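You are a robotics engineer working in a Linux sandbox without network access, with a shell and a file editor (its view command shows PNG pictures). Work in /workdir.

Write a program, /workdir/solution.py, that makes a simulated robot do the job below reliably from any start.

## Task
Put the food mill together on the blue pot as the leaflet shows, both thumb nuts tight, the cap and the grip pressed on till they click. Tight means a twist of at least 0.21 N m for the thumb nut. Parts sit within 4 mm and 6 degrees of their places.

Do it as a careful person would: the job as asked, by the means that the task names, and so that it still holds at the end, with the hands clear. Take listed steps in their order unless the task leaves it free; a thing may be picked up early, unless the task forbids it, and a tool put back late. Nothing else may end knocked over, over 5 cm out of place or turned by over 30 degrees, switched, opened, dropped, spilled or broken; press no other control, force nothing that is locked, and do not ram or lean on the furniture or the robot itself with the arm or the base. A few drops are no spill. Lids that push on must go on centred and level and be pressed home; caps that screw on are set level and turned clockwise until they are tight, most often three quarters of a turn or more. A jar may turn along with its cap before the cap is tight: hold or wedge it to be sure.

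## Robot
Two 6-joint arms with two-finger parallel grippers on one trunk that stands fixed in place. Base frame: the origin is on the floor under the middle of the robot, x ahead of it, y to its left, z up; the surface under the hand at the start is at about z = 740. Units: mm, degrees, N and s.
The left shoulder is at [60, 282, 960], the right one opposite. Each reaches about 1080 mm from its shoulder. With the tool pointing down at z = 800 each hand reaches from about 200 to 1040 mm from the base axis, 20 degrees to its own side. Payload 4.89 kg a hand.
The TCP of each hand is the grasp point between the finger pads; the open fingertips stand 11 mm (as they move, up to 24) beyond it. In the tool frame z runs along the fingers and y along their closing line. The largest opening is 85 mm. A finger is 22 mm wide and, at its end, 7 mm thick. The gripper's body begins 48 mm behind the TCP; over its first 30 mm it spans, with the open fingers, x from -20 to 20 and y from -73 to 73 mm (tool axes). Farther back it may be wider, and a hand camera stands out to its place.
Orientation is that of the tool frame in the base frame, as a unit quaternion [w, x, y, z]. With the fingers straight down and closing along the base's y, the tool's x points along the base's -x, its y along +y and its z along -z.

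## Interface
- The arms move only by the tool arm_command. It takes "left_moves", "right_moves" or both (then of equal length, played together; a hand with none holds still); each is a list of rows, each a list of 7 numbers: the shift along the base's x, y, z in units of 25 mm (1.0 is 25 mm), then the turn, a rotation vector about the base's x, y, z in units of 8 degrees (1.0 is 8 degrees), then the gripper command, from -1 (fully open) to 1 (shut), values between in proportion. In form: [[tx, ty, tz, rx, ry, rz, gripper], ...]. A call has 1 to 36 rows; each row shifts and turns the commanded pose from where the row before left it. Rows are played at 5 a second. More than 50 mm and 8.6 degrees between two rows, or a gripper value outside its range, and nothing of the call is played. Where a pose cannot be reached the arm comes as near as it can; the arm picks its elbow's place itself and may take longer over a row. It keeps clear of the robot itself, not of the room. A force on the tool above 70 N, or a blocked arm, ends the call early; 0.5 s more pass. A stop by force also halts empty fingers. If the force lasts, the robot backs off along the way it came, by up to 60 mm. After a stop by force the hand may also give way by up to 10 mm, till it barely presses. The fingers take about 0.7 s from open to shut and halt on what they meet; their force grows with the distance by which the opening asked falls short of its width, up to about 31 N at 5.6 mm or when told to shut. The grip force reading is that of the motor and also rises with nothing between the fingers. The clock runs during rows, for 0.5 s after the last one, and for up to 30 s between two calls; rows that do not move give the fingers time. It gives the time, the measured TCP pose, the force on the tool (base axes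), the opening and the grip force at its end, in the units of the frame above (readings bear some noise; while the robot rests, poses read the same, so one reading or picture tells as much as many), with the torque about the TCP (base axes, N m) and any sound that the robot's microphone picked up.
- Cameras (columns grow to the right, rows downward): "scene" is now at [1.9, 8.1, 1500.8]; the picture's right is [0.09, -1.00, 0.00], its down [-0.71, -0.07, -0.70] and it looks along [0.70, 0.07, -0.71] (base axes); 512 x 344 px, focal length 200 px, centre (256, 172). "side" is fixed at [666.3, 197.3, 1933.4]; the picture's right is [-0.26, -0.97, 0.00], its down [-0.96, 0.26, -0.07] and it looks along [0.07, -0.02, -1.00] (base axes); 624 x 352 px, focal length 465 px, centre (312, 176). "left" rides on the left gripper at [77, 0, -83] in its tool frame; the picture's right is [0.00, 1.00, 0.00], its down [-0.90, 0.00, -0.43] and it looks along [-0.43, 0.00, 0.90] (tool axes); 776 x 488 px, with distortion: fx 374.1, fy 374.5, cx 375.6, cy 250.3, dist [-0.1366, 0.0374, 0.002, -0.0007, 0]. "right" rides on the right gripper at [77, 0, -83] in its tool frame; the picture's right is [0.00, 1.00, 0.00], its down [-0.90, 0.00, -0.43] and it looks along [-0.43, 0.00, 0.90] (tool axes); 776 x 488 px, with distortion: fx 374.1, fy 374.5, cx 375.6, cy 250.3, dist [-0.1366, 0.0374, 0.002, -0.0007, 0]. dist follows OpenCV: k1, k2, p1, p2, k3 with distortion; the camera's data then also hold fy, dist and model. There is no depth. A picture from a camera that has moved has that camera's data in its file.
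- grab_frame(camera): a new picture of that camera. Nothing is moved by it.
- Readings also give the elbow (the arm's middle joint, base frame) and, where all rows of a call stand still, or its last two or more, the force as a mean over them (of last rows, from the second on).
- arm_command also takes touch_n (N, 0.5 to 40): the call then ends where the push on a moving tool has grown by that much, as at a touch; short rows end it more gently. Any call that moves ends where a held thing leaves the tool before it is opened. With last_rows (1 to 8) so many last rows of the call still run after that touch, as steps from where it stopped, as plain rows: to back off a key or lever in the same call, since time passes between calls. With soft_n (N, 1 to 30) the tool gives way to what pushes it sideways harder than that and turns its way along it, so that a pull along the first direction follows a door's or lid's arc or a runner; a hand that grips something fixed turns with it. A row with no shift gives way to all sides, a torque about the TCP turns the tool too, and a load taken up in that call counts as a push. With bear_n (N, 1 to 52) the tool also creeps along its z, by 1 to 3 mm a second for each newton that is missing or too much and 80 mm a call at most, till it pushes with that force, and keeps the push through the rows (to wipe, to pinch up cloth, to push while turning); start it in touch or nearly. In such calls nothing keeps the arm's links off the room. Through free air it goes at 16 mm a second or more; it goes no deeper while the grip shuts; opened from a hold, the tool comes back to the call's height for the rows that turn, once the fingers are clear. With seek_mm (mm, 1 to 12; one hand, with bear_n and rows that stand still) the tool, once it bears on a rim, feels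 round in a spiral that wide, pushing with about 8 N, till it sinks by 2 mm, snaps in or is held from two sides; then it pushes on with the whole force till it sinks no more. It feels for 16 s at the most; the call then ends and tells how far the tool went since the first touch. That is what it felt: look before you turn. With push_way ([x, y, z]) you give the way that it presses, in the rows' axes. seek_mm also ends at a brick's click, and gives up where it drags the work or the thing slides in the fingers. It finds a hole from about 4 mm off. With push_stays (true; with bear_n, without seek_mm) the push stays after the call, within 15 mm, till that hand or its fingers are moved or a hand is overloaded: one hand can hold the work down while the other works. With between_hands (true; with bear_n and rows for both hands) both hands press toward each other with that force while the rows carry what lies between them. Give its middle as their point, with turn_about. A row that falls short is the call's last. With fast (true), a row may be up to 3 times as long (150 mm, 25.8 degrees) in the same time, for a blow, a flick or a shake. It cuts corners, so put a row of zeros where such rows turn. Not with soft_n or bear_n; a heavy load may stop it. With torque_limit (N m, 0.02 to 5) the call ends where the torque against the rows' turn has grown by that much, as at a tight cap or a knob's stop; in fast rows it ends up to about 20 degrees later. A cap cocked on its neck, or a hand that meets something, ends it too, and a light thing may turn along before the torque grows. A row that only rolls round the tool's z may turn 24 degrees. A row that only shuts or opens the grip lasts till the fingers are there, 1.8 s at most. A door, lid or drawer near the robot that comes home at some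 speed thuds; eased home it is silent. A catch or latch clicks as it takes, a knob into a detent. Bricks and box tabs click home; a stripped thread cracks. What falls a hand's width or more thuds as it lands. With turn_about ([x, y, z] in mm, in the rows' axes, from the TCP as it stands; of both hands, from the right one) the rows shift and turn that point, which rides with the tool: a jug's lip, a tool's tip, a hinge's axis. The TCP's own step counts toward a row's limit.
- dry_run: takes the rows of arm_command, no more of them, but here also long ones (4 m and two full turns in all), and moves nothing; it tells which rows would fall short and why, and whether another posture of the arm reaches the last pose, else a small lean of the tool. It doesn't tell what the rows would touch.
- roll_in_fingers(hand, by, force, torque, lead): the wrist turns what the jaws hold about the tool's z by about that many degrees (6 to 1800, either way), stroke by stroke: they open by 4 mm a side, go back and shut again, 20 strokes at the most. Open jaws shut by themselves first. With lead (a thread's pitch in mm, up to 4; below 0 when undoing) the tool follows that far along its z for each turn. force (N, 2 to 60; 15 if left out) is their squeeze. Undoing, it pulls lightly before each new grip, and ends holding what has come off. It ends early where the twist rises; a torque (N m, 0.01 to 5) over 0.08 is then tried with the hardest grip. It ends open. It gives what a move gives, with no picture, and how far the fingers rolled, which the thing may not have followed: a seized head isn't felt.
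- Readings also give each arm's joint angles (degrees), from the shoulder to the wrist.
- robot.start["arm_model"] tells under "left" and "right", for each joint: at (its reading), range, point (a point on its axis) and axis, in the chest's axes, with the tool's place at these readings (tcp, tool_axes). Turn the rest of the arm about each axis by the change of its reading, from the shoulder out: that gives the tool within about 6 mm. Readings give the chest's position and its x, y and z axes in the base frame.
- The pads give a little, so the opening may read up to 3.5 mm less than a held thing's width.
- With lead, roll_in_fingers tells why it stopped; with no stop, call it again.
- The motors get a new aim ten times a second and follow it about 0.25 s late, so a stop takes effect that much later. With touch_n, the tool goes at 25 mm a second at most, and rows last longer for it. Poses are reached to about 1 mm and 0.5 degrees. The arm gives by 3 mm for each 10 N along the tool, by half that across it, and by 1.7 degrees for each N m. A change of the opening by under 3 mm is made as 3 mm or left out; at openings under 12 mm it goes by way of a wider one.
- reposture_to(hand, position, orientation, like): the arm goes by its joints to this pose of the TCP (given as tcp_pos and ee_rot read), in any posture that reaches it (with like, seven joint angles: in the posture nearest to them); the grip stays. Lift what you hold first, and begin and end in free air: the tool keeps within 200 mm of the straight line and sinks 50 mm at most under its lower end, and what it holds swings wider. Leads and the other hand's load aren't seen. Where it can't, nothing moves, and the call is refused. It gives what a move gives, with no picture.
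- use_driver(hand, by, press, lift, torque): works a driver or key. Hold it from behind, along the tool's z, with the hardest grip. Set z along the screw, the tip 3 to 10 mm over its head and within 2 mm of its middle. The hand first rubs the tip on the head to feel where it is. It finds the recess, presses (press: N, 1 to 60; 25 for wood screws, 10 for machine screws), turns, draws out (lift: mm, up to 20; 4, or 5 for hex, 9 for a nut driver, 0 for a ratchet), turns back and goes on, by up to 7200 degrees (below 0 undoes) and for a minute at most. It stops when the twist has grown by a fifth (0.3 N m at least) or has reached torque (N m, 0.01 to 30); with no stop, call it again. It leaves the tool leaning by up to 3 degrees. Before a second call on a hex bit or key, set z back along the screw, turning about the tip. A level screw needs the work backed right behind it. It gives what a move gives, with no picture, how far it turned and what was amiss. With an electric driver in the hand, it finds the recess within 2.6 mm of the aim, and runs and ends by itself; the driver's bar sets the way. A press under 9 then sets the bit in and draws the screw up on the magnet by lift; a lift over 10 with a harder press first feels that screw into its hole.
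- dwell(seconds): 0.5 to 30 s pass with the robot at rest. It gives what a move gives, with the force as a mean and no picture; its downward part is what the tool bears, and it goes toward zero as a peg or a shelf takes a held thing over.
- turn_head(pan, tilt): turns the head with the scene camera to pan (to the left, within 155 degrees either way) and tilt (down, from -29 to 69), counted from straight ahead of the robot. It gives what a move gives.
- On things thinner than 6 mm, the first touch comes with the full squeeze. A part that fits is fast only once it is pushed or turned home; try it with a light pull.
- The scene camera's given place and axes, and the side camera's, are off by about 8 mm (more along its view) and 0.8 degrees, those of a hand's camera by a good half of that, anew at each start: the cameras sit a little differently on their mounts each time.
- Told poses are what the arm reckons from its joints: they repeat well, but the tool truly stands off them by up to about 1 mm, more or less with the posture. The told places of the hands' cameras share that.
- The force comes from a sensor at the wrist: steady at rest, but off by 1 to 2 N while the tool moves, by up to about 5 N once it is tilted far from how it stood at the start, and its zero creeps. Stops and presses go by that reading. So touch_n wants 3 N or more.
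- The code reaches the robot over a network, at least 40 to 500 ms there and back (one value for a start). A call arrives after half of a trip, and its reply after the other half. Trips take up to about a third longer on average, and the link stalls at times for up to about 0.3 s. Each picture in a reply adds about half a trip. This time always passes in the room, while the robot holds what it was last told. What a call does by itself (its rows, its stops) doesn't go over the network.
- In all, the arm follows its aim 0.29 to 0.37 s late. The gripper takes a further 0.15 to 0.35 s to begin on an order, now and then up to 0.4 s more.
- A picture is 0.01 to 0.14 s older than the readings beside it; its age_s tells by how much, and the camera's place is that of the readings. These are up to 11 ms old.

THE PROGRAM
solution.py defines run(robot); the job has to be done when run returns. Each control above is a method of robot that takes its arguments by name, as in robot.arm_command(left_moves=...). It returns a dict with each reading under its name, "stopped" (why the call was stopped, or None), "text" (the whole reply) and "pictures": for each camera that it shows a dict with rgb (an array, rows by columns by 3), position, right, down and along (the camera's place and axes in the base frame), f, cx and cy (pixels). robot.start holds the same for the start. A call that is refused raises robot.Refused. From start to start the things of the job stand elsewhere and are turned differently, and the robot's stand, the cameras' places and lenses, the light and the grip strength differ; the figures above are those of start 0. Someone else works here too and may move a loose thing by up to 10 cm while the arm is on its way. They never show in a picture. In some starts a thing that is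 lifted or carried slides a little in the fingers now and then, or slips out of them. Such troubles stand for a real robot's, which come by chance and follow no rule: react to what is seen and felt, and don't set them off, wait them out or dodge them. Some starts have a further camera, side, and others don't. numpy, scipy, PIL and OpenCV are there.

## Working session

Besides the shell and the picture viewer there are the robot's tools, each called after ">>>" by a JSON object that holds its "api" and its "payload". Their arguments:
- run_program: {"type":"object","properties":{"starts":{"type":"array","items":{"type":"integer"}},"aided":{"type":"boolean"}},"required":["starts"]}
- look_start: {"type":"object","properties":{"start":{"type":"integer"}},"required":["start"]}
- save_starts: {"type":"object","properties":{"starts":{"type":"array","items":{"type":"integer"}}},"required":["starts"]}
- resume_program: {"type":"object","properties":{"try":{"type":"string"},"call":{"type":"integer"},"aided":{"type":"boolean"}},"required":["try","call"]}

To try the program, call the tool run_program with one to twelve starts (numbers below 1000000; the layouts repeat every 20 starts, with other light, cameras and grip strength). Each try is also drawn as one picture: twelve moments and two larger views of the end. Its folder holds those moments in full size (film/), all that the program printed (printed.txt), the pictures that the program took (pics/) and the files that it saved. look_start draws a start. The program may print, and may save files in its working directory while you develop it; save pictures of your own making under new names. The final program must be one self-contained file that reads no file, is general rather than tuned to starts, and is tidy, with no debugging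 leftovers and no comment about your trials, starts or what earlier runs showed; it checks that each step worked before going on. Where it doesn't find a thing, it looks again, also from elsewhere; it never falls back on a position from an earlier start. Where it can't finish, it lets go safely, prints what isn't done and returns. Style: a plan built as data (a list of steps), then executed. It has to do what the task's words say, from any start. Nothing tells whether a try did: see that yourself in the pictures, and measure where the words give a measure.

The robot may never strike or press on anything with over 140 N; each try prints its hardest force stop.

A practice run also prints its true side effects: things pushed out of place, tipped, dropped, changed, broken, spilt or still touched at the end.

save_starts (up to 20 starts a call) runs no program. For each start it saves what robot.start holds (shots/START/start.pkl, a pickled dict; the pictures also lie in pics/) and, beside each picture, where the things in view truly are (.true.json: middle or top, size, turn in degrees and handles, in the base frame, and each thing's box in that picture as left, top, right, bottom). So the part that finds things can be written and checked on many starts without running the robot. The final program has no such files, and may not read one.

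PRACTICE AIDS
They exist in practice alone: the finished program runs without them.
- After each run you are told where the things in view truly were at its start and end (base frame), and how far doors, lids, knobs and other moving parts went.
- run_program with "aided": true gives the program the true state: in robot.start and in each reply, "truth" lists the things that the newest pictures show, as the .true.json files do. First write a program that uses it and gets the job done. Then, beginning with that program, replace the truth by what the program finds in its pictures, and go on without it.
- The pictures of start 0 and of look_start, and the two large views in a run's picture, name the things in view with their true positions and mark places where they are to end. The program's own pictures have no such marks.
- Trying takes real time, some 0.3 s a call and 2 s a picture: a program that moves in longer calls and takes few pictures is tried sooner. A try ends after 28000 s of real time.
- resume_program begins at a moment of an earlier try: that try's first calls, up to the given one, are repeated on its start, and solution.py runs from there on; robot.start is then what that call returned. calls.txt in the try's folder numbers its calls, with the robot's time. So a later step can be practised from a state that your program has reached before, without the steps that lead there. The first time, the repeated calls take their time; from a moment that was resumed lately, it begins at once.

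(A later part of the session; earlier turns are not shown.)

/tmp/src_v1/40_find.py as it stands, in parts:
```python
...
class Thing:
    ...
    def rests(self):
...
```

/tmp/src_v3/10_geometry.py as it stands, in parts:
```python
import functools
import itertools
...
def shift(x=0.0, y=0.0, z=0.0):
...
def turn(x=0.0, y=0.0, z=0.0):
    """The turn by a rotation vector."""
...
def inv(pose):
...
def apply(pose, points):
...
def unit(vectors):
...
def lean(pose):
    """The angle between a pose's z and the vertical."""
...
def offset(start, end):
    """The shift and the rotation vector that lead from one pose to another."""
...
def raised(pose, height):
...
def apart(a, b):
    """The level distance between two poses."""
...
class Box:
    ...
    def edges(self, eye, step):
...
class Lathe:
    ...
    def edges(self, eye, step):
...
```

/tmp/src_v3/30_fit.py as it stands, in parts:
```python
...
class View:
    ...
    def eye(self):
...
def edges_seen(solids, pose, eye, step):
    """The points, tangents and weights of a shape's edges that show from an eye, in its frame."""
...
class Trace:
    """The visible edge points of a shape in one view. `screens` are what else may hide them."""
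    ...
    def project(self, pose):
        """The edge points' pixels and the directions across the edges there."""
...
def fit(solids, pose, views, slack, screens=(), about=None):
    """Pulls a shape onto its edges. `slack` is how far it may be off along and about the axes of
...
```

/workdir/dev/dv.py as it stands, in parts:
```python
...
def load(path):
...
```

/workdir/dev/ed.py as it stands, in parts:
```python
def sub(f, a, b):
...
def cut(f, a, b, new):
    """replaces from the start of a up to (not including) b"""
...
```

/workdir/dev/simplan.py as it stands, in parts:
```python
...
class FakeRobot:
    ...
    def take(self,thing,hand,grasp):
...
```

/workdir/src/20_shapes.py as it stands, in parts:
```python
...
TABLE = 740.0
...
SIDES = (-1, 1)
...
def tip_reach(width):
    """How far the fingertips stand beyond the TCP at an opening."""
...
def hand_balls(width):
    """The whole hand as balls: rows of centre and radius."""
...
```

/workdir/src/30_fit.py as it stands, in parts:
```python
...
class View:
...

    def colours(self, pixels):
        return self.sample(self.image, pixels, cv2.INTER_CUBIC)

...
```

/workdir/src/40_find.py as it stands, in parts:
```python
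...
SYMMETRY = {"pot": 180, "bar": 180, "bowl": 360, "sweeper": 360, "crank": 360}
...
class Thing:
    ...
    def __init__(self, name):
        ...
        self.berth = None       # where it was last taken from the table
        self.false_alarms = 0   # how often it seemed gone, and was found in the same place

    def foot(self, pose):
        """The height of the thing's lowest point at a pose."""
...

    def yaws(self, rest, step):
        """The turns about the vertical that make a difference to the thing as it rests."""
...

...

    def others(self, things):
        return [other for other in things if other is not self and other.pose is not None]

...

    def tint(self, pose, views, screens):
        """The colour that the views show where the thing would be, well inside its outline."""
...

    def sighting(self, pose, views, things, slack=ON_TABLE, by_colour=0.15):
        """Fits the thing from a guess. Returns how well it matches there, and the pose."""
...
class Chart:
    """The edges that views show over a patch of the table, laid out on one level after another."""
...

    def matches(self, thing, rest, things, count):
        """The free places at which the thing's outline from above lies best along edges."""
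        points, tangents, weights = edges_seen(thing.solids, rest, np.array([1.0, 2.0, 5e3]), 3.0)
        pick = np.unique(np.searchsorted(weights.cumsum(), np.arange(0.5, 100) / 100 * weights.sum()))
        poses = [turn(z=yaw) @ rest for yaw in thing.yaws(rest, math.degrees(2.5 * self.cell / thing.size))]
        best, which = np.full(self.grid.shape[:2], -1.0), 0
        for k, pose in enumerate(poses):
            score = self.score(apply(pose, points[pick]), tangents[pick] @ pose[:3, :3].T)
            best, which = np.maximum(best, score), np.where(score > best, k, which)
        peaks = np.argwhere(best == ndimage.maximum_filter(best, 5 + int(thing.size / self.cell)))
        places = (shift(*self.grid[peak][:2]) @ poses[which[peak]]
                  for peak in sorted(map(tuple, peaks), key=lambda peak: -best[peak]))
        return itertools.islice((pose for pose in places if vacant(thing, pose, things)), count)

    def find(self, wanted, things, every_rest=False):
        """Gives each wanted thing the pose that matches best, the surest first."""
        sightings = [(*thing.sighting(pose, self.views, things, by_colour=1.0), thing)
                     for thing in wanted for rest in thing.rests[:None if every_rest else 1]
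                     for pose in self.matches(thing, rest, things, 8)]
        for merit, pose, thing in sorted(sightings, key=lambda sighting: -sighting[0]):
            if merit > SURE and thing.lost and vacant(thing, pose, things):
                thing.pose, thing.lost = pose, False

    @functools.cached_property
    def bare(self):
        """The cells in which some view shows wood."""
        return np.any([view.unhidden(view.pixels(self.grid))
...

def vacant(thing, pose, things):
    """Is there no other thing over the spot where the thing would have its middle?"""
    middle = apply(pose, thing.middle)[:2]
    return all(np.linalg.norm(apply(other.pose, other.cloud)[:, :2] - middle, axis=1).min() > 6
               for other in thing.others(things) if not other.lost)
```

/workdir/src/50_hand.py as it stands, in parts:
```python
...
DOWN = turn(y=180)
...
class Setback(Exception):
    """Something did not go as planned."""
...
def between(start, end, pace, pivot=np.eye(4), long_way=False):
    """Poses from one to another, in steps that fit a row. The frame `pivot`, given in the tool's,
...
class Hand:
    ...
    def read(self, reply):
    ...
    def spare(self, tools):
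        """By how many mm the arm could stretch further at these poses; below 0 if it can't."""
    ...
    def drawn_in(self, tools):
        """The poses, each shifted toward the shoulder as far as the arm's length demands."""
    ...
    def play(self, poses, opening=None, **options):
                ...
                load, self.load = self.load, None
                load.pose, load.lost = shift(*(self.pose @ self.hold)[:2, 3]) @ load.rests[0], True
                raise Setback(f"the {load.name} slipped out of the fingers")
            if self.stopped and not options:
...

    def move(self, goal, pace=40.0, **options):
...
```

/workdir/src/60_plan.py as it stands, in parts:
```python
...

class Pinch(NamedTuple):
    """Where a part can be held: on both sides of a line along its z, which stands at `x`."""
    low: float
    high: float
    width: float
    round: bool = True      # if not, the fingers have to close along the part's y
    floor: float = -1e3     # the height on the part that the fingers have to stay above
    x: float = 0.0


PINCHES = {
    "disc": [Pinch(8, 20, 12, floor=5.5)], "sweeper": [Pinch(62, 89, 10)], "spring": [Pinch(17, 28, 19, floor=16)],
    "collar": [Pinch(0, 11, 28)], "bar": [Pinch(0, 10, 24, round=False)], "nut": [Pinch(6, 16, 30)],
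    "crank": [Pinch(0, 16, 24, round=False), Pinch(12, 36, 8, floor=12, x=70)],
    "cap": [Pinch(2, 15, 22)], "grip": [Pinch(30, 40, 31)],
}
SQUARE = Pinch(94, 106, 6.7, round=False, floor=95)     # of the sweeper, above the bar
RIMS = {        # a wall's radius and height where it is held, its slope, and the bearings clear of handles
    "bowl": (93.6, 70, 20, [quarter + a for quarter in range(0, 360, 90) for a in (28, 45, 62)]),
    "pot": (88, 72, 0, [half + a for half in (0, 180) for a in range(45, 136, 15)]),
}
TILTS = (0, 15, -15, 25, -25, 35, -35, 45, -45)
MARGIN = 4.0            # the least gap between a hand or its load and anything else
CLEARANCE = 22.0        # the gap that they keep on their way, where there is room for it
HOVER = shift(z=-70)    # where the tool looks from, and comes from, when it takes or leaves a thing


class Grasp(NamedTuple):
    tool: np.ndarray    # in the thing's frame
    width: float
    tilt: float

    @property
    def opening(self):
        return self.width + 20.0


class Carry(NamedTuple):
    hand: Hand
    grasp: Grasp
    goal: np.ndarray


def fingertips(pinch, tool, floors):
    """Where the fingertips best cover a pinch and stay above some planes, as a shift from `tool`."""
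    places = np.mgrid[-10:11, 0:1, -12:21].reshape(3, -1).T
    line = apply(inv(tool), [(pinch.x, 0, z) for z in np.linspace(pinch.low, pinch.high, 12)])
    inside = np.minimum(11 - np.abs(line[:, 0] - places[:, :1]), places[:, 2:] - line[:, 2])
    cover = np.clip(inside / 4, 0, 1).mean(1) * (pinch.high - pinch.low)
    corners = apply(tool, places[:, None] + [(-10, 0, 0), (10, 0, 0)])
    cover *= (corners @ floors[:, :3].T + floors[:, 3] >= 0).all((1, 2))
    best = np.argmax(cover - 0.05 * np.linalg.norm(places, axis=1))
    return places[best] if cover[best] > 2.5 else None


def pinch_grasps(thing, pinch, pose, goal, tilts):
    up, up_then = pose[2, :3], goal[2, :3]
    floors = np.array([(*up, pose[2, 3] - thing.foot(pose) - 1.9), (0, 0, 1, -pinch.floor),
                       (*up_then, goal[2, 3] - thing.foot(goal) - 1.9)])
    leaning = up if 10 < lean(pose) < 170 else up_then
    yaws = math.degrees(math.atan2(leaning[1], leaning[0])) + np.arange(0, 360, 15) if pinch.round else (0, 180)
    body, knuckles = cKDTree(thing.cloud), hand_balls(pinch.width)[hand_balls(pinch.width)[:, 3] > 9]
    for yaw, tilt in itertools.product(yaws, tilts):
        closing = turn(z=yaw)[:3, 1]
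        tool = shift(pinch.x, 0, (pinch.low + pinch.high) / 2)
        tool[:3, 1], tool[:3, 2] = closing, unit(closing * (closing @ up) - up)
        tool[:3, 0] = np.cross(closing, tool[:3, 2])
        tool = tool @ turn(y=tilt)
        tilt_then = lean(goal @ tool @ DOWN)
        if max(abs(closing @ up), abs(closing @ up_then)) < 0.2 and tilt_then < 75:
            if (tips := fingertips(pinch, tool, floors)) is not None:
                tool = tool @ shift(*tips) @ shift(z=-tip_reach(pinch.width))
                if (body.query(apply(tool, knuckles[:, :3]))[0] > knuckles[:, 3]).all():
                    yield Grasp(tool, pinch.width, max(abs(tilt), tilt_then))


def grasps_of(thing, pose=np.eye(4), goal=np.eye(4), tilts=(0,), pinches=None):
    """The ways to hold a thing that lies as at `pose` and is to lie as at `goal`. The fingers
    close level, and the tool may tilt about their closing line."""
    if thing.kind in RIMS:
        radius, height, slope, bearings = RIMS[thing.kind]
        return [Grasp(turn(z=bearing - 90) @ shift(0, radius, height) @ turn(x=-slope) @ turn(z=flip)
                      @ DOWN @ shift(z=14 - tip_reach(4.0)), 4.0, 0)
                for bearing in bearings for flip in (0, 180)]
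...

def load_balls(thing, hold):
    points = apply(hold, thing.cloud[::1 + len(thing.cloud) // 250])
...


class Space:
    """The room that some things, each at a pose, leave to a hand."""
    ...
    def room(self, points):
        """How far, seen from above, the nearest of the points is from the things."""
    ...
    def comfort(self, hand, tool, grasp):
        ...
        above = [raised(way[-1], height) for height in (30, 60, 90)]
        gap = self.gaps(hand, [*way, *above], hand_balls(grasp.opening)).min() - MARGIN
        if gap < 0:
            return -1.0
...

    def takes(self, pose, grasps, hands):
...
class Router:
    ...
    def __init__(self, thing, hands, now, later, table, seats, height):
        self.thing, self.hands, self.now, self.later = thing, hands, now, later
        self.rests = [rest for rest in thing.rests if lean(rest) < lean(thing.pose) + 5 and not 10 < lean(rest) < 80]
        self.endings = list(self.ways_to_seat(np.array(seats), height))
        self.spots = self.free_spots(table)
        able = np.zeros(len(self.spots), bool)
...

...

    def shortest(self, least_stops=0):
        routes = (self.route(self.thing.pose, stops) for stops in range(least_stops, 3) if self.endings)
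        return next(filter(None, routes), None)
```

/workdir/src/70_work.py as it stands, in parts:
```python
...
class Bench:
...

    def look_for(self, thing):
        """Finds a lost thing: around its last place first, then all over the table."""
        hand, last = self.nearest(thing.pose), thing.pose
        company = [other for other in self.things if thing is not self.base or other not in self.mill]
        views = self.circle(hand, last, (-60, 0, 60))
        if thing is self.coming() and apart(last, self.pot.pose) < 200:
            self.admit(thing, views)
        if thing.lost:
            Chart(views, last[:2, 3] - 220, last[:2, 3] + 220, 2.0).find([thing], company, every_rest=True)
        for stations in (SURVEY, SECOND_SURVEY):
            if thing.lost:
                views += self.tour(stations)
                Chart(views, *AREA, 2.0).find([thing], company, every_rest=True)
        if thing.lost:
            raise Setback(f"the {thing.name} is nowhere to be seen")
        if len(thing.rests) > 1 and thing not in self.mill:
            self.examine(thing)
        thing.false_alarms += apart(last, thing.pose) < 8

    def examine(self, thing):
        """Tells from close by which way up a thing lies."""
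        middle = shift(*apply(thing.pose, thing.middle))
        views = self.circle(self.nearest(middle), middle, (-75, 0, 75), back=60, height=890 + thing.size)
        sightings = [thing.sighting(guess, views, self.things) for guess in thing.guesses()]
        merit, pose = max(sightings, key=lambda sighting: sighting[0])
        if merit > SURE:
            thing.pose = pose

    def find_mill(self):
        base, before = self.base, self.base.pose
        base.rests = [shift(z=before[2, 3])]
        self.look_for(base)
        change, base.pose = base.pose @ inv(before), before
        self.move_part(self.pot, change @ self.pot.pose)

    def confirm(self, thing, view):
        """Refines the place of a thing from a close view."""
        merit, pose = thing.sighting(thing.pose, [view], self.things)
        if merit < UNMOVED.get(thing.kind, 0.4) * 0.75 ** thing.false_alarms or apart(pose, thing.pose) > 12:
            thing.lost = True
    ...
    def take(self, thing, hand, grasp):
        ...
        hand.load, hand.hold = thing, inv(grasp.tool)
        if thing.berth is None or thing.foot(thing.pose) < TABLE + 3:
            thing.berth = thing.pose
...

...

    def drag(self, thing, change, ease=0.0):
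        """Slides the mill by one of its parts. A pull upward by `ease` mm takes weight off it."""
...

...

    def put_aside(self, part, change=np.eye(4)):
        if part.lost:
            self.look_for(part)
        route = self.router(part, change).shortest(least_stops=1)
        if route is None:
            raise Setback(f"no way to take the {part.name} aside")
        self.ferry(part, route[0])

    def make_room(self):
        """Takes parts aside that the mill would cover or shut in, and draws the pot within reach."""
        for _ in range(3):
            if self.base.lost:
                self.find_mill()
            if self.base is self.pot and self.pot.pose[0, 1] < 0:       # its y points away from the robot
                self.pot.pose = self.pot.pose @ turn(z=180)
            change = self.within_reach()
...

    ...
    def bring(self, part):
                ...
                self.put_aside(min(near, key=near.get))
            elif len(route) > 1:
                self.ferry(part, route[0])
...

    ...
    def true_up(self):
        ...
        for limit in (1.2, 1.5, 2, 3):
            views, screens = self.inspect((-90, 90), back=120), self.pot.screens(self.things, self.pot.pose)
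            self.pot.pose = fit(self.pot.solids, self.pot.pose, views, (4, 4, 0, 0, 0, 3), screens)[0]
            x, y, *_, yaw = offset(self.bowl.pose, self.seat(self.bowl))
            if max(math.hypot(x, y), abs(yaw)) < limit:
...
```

```bash
cd /workdir; export OMP_NUM_THREADS=1 OPENBLAS_NUM_THREADS=1; cat > /tmp/e.py <<'E'
exec(open('/workdir/dev/ed.py').read())
S='20_shapes.py'; P='60_plan.py'; H='50_hand.py'; F='40_find.py'
sub(W,'''            views, screens = self.inspect((-90, 90), back=120), self.pot.screens(self.things, self.pot.pose)
            self.pot.pose = fit(self.pot.solids, self.pot.pose, views, (4, 4, 0, 0, 0, 3), screens)[0]
''','''            views = self.inspect((-90, 90), back=120)
            guess = shift(*offset(self.pot.pose, self.bowl.pose)[:2]) @ self.pot.pose
            screens = self.pot.screens(self.things, guess)
            self.pot.pose = fit(self.pot.solids, guess, views, (2, 2, 0, 0, 0, 3), screens)[0]
''')
# ---- grasps
cut(P,'class Pinch(','RIMS = {','''class Pinch(NamedTuple):
    """Where a part can be held: on both sides of a line along the z of the frame `at`."""
    low: float
    high: float
    width: float
    round: bool = True      # if not, the fingers have to close along that frame's y
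    floor: float = -1e3     # the height in that frame that the fingers have to stay above
    at: np.ndarray = np.eye(4)


def by_faces(half, height):
    """A pinch on a part's top and bottom."""
    return Pinch(-half, half, height, round=False, at=shift(z=height / 2) @ turn(x=90) @ turn(y=90))


PINCHES = {
    "disc": [Pinch(8, 20, 12, floor=5.5)], "sweeper": [Pinch(62, 89, 10)], "spring": [Pinch(17, 28, 19, floor=16)],
    "collar": [Pinch(0, 11, 28)], "bar": [Pinch(0, 10, 24, round=False)], "nut": [Pinch(6, 16, 30)],
    "crank": [Pinch(0, 16, 24, round=False), Pinch(12, 36, 8, floor=12, at=shift(70))],
    "cap": [Pinch(2, 15, 22)], "grip": [Pinch(30, 40, 31)],
}
MAKESHIFTS = {      # further pinches, for a part that has fallen awkwardly
    "spring": [Pinch(0, 28, 19)], "collar": [by_faces(10, 11.3)], "bar": [by_faces(10, 16)],
    "nut": [by_faces(7, 17)], "crank": [by_faces(10, 16), Pinch(0, 9, 17, round=False, at=shift(42))],
    "cap": [by_faces(4, 19)], "grip": [Pinch(2, 26, 24), by_faces(4, 46)],
}
SQUARE = Pinch(94, 106, 6.7, round=False, floor=95)     # of the sweeper, above the bar
''')
cut(P,'class Grasp(','class Carry','''class Grasp(NamedTuple):
    tool: np.ndarray    # in the thing's frame
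    width: float
    tilt: float
    play: float = 20.0  # by how much wider the fingers are opened for it
    margin: float = MARGIN

    @property
    def opening(self):
        return self.width + self.play


''')
cut(P,'def fingertips(','def load_balls','''def fingertips(pinch, tool, floors):
    """Where the fingertips best cover a pinch and stay above some planes, as a shift from `tool`."""
    places = np.mgrid[-10:11, 0:1, -12:21].reshape(3, -1).T
    line = apply(inv(tool), [(0, 0, z) for z in np.linspace(pinch.low, pinch.high, 12)])
    inside = np.minimum(11 - np.abs(line[:, 0] - places[:, :1]), places[:, 2:] - line[:, 2])
    cover = np.clip(inside / 4, 0, 1).mean(1) * (pinch.high - pinch.low)
    corners = [(10 * x, (pinch.width / 2 + 10) * y, 0) for x in SIDES for y in SIDES]
    cover *= (apply(tool, places[:, None] + corners) @ floors[:, :3].T + floors[:, 3] >= 0).all((1, 2))
    best = np.argmax(cover - 0.05 * np.linalg.norm(places, axis=1))
    return places[best] if cover[best] > 2.5 else None


def pinch_grasps(thing, pinch, pose, goal, tilts, slant=0.2):
    """The grasps at a pinch whose closing line rises by no more than `slant` at either pose."""
    now, then = pose @ pinch.at, goal @ pinch.at
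    up, up_then = now[2, :3], then[2, :3]
    floors = np.array([(*up, now[2, 3] - thing.foot(pose) - 1.9), (0, 0, 1, -pinch.floor),
                       (*up_then, then[2, 3] - thing.foot(goal) - 1.9)])
    leaning = up if 10 < lean(now) < 170 else up_then
    yaws = math.degrees(math.atan2(leaning[1], leaning[0])) + np.arange(0, 360, 15) if pinch.round else (0, 180)
    body, knuckles = cKDTree(thing.cloud), hand_balls(pinch.width)[hand_balls(pinch.width)[:, 3] > 9]
    for yaw, tilt in itertools.product(yaws, tilts):
        closing = turn(z=yaw)[:3, 1]
        if max(abs(closing @ up), abs(closing @ up_then)) > slant:
            continue
        tool = shift(z=(pinch.low + pinch.high) / 2)
        tool[:3, 1], tool[:3, 2] = closing, unit(closing * (closing @ up) - up)
        tool[:3, 0] = np.cross(closing, tool[:3, 2])
        tool = tool @ turn(y=tilt)
        tilt_then = lean(then @ tool @ DOWN)
        if tilt_then < 75 and (tips := fingertips(pinch, tool, floors)) is not None:
            tool = pinch.at @ tool @ shift(*tips) @ shift(z=-tip_reach(pinch.width))
            if (body.query(apply(tool, knuckles[:, :3]))[0] > knuckles[:, 3]).all():
                yield Grasp(tool, pinch.width, max(abs(tilt), tilt_then))


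def grasps_of(thing, pose=np.eye(4), goal=np.eye(4), tilts=(0,), pinches=None):
    """The ways to hold a thing that lies as at `pose` and is to lie as at `goal`. The fingers
    close level, and the tool may tilt about their closing line."""
    if thing.kind in RIMS:
        radius, height, slope, bearings = RIMS[thing.kind]
        return [Grasp(turn(z=bearing - 90) @ shift(0, radius, height) @ turn(x=-slope) @ turn(z=flip)
                      @ DOWN @ shift(z=14 - tip_reach(4.0)), 4.0, 0)
                for bearing in bearings for flip in (0, 180)]
    choices = (list(pinch_grasps(thing, pinch, pose, goal, tilts)) for pinch in pinches or PINCHES[thing.kind])
    return next(filter(None, choices), [])


def makeshift_grasps(thing):
    """Every hold on a thing as it lies, also with the hand askew and with little room to spare."""
    if thing.kind in RIMS:
        return grasps_of(thing)
    return [grasp._replace(play=play, margin=play / 8)
            for pinch in PINCHES[thing.kind] + MAKESHIFTS.get(thing.kind, []) for play in (16, 9)
            for grasp in pinch_grasps(thing, pinch, thing.pose, thing.pose, TILTS, slant=0.75)]


def righted(thing, grasp):
    """The thing on the table, as nearly upright as a hand with this grasp can hold it."""
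    poses = [turn(x=roll) @ turn(y=pitch) for roll in range(-180, 180, 10) for pitch in range(-80, 81, 10)]
    pose = min((pose for pose in poses if lean(pose @ grasp.tool @ DOWN) < 66),
               key=lambda pose: lean(pose) + 2 * thing.size * abs(pose[2, 0]) * (thing.kind in ("bar", "crank")))
    balls = hand_balls(grasp.width + 20)
    lowest = (apply(pose @ grasp.tool, balls[:, :3])[:, 2] - balls[:, 3] - 2).min()
    return raised(pose, TABLE - min(thing.foot(pose), lowest))


''')
sub(P,'hand_balls(grasp.opening)).min() - MARGIN\n','hand_balls(grasp.opening)).min() - grasp.margin\n')
sub(P,'''    def shortest(self, least_stops=0):
        routes = (self.route(self.thing.pose, stops) for stops in range(least_stops, 3) if self.endings)
        return next(filter(None, routes), None)
''','''    def shortest(self, least_stops=0):
        counts = range(least_stops, 3) if self.endings and self.thing.on_table() else ()
        return next(filter(None, (self.route(self.thing.pose, stops) for stops in counts)), None)

    def rescue(self):
        """A carry for a thing that no route starts from, to a free spot; or None."""
        thing, rated = self.thing, []
        for merit, hand, grasp in self.now.takes(thing.pose, makeshift_grasps(thing), self.hands):
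            tool = thing.pose @ grasp.tool
            way = [apply(pose @ inv(grasp.tool), thing.cloud) for pose in between(tool, tool @ HOVER, 5.0)[5:]]
            if self.now.tree.query(np.vstack(way))[0].min() > 3:
                pose = righted(thing, grasp)
                rated.append((merit + grasp.play - lean(pose), hand, grasp, pose))
        spots = [spot for spot in self.first_spots if lean(spot) < 1]
        spots.sort(key=lambda spot: -min(self.later.room(apply(spot, thing.cloud)), 50))
        for _, hand, grasp, pose in sorted(rated, key=lambda option: -option[0])[:12]:
            for spot in spots[:300]:
                goal = raised(spot, -spot[2, 3]) @ pose
                if self.now.comfort(hand, goal @ grasp.tool, grasp._replace(play=20, margin=MARGIN)) > 0:
                    return Carry(hand, grasp, goal)
        return None
''')
sub(P,'''        self.rests = [rest for rest in thing.rests if lean(rest) < lean(thing.pose) + 5 and not 10 < lean(rest) < 80]
''','''        self.rests = [rest for rest in thing.rests
                      if lean(rest) < lean(thing.pose) + 5 and not 10 < lean(rest) < 80]
''')
# ---- finding
sub(F,'''    def yaws(self, rest, step):''','''    def on_table(self):
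        """Does it lie on the table in one of its usual ways?"""
        usual = max(rest[2, :3] @ self.pose[2, :3] for rest in self.rests) > 0.99
        return usual and self.foot(self.pose) < TABLE + 3

    def yaws(self, rest, step):''')
sub(F,'''    def others(self, things):''','''    def tumbles(self):
        """Attitudes that the thing may have after a fall: any if it is small, else near the last one."""
        dice = np.random.default_rng(self.searches)
        if self.kind in SYMMETRY:
            spread = np.linspace(0.1, 1, 700)[:, None] * 3000 / self.size
            poses = [turn(*step) @ self.pose for step in dice.normal(size=(700, 3)) * spread]
        else:
            lowest = -1 if max(map(lean, self.rests)) > 170 else 0
            poses = [turn(z=137.5 * k) @ turn(y=math.degrees(math.acos(height)))
                     for k, height in enumerate(np.linspace(1, lowest, 200))]
        return [shift(*-apply(pose, self.middle)) @ pose for pose in poses]

    def others(self, things):''')
sub(F,'''        self.false_alarms = 0 ''','''        self.searches = 0       # how often it has been lost
        self.false_alarms = 0 ''')
cut(F,'    def matches(self','    def find(self','''    def matches(self, thing, rest, things, count):
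        """The free places at which the thing's outline from above lies best along edges."""
        points, tangents = thing.outline(rest)
        turns = [turn(z=yaw) for yaw in thing.yaws(rest, math.degrees(2.5 * self.cell / thing.size))]
        best, which = np.full(self.grid.shape[:2], -1.0), 0
        for k, turned in enumerate(turns):
            score = self.score(apply(turned, points), apply(turned, tangents))
            best, which = np.maximum(best, score), np.where(score > best, k, which)
        peaks = np.argwhere(best == ndimage.maximum_filter(best, 5 + int(thing.size / self.cell)))
        places = (shift(*self.grid[peak][:2]) @ turns[which[peak]] @ rest
                  for peak in sorted(map(tuple, peaks), key=lambda peak: -best[peak]))
        return itertools.islice((pose for pose in places if vacant(thing, pose, things)), count)

    def matches_aloft(self, thing, count):
        """The same for a thing that may lie on others, at any height and in any attitude."""
        rated = []
        for pose in thing.tumbles():
            pose = raised(pose, TABLE - thing.foot(pose))
            points, tangents = thing.outline(pose)
            heights = np.arange(0, 150, 2 * self.cell)
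            scores = np.array([self.score(points + [0, 0, height], tangents) for height in heights])
            level, *cell = np.unravel_index(scores.argmax(), scores.shape)
            rated.append((scores.max(), shift(*self.grid[tuple(cell)][:2], heights[level]) @ pose))
        return [pose for _, pose in sorted(rated, key=lambda pair: -pair[0])[:count]]

''')
sub(F,'''    def tint(self, pose''','''    def outline(self, pose):
        """Some points of the edges that show from straight above, and their tangents."""
        points, tangents, weights = edges_seen(self.solids, pose, np.array([1.0, 2.0, 5e3]), 3.0)
        pick = np.unique(np.searchsorted(weights.cumsum(), np.arange(0.5, 100) / 100 * weights.sum()))
        return apply(pose, points[pick]), tangents[pick] @ pose[:3, :3].T

    def tint(self, pose''')
cut(F,'def vacant(',None,'''def vacant(thing, pose, things):
    """Does no other thing stand on the spot where the thing would have its middle?"""
    middle = apply(pose, thing.middle)
    points = np.vstack([(0, 0, 0), *[apply(other.pose, other.cloud) for other in thing.others(things)
                                     if not other.lost]])
    return np.linalg.norm((points - middle)[points[:, 2] < middle[2] + 45, :2], axis=1).min() > 6
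''')
sub('30_fit.py','''    def colours(self, pixels):''','''    def without(self, things):
        """The same view with the edges of known things covered up."""
        view = copy.copy(self)
        view.open = self.open.copy()
        for thing in things:
            trace = Trace(thing.solids, thing.pose, self, thing.screens(things, thing.pose))
            for column, row in np.rint(trace.project(thing.pose)[0]).astype(int):
                cv2.circle(view.open, (column, row), 2, 0, -1)
        return view

    def colours(self, pixels):''')
sub('10_geometry.py','import functools','import copy\nimport functools')
sub(H,'''                load.pose, load.lost = shift(*(self.pose @ self.hold)[:2, 3]) @ load.rests[0], True
''','''                load.pose, load.lost = self.pose @ self.hold, True
                load.pose = raised(load.pose, TABLE - load.foot(load.pose))
''')
# ---- work
cut(W,'    def look_for(self','    def examine','''    def look_for(self, thing):
        """Finds a lost thing: around its last place first, then all over the table."""
        hand, last = self.nearest(thing.pose), thing.pose
        company = [other for other in self.things if thing is not self.base or other not in self.mill]
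        views = self.circle(hand, last, (-60, 0, 60))
        thing.searches += 1
        if thing is self.coming() and apart(last, self.pot.pose) < 200:
            self.admit(thing, views)
        if thing.lost:
            thing.pose = last
            Chart(views, last[:2, 3] - 220, last[:2, 3] + 220, 2.0).find([thing], company, every_rest=True)
        if thing.lost and thing is not self.base:
            self.look_into(thing, min(thing.others([self.pot, self.bowl]), key=lambda pot: apart(pot.pose, last)))
        for stations in (SURVEY, SECOND_SURVEY):
            if thing.lost:
                views += self.tour(stations)
                Chart(views, *AREA, 2.0).find([thing], company, every_rest=True)
        if thing.lost:
            raise Setback(f"the {thing.name} is nowhere to be seen")
        if len(thing.rests) > 1 and thing.on_table():
            self.examine(thing)
        thing.false_alarms += apart(last, thing.pose) < 8

    def look_into(self, thing, vessel):
        """Seeks a thing that may have fallen into or onto the pot or the bowl."""
        views = self.circle(self.left, vessel.pose, (-110, -37, 37, 110), back=15)
        if vessel in self.mill and self.base is not thing:
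            self.follow(self.base, views, (3, 3, 0.5, 0, 0, 3))
        others = [other for other in thing.others(self.things) if not other.lost]
        middle, reach = vessel.pose[:2, 3], 110 + thing.size / 2
        chart = Chart([view.without(others) for view in views], middle - reach, middle + reach,
                      max(2.0, thing.size / 25))
        sightings = [thing.sighting(pose, views, self.things, (4, 4, 5, 8, 8, 8), by_colour=0.3)
                     for pose in chart.matches_aloft(thing, 30)]
        merit, pose = max(sightings, key=lambda sighting: sighting[0])
        if merit > 0.45:
            thing.pose, thing.lost = pose, False

''')
sub(W,'''        if thing.berth is None or thing.foot(thing.pose) < TABLE + 3:''','''        if thing.berth is None or thing.on_table():''')
sub(W,'''    def drag(self''','''    def rescue(self, thing, carry):
        """Gets a thing out of an awkward place and leaves it to settle on the table."""
        hand = carry.hand
        self.take(thing, hand, carry.grasp)
        thing.pose = thing.berth = carry.goal
        if hand.move(hand.drawn_in(hand.aim @ HOVER), pace=5, touch_n=12):
            hand.snags.append(hand.aim)
            hand.load, thing.lost, thing.pose = None, True, hand.pose @ hand.hold
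            raise Setback(f"the {thing.name} is caught")
        self.set_down(hand, carry.goal)
        thing.lost = True
        self.look_for(thing)

    def drag(self''')
cut(W,'    def put_aside(','    def make_room','''    def put_aside(self, part, change=np.eye(4)):
        """Takes a part to a free spot; if it is hemmed in, its nearest neighbour instead."""
        around = Space([(part, part.pose)])
        near = {other: around.room(apply(other.pose, other.cloud)) for other in self.loose() if other is not part}
        for thing in [part, *sorted((other for other in near if near[other] < 50), key=near.get)]:
            if thing.lost:
                self.look_for(thing)
            router = self.router(thing, change)
            if route := router.shortest(least_stops=1):
                return self.ferry(thing, route[0])
            if carry := router.rescue():
                return self.rescue(thing, carry)
        raise Setback(f"no way to take the {part.name}")

''')
cut(W,'''            if route is None:
                around =''','''            elif len(route) > 1''','''            if route is None:
                self.put_aside(part)
''')
E
python3 /tmp/e.py; python3 dev/simplan.py 'range(0,6)' 1 2>&1 | cut -c1-220; for r in 1 2 3; do python3 dev/simplan.py 'range(5,7)' 1 $r 2>&1 | cut -c1-320; done
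```

```text
0: fir:L [0 0 0] bow:L dis:L swe:R swe:L spr:L col:L bar:L fir:L sec:L bar:L cra:L gri:R49 gri:L cap:L 20s
1: [0 0 0] bow:L dis:R dis:L swe:R swe:L spr:L col:L bar:L fir:L sec:L bar:L cra:L gri:R45 gri:L cap:L 19s
2: col:L [0 0 0] bow:L dis:L15 dis:L swe:R swe:L spr:L col:L bar:L fir:L sec:L bar:L cra:L gri:R49 gri:L cap:L 21s
3: sec:L cra:L [0 0 0] bow:L dis:R dis:L swe:R swe:L spr:L col:L bar:L fir:L sec:L bar:L cra:L gri:R45 gri:L cap:L 23s
4: dis:R15 spr:L fir:L pot:L [-10 0 -10] bow:L dis:L swe:R swe:L spr:L col:L bar:L fir:L sec:L bar:L cra:L gri:R49 gri:L cap:L 24s
5: [0 0 0] bow:L dis:L swe:R swe:L spr:L col:L bar:L fir:L sec:L bar:L cra:L gri:R45 gri:L cap:L 15s
5: [0 0 0] bow:L dis:L swe:R swe:R70 swe:L spr:L65 spr:L col:L col:R45 col:L bar:R FAIL:bar no way to take the bar fir:L55 fir:R45 fir:L sec:L45 sec:R45 sec:L X no hold on the bar (35s) cra:R45 cra:L gri:L cap:R45 cap:L 63s
6: spr:R fir:R pot:L [-20 10 -10] bow:L dis:R dis:L swe:R70 swe:L spr:L65 spr:L col:L45 col:L bar:R FAIL:bar no way to take the bar fir:L45 fir:R45 fir:L sec:R45 sec:L45 sec:L X no hold on the bar cra:R45 cra:L gri:R gri:L cap:R45 cap:L 40s
5: [0 0 0] bow:L dis:L swe:R swe:R70 swe:L spr:L65 spr:L col:L col:R45 col:L bar:L bar:L38 FAIL:bar no way to take the bar (11s) fir:L55 fir:L FAIL:first nut no clear way X no hold on the first nut sec:L45 sec:L X no hold on the bar cra:R45 cra:L gri:R51 gri:R69 gri:L cap:R45 cap:R65 cap:L (30s) 67s
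6: spr:R fir:R pot:L [-20 10 -10] bow:L dis:R dis:L swe:R70 swe:L spr:L65 spr:L col:L45 col:L bar:R FAIL:bar no way to take the bar fir:R45 fir:L sec:L45 sec:L X no hold on the bar cra:R45 cra:L gri:R61 FAIL:grip no clear way (8s) cap:R45 cap:L45 cap:L 40s
Still running in the background as job /tmp/bash_jobs.1000/e3fa84f5a1e3 (pid 6823).
```

```bash
cat /tmp/bash_jobs.1000/e3fa84f5a1e3/rc 2>/dev/null; ps aux | grep -E "simplan|python" | grep -v grep; cd /workdir; wc -l src/*.py; ls dev
```

```text
  283 src/10_geometry.py
   98 src/20_shapes.py
  268 src/30_fit.py
  207 src/40_find.py
  154 src/50_hand.py
  308 src/60_plan.py
  545 src/70_work.py
   54 src/80_run.py
 1917 total
base0.py
bk.py
build.sh
cal.pkl
cal.py
det.py
dims.pkl
dims.py
dv.py
ed.py
ev.sh
ld.py
lg.sh
mk.py
mont.py
plot.py
r8.py
rl.py
sec.sh
shapes_param.py
simplan.py
tables.pkl
x_collect.py
x_log.py
x_run.py
x_t1.py
x_t2.py
```

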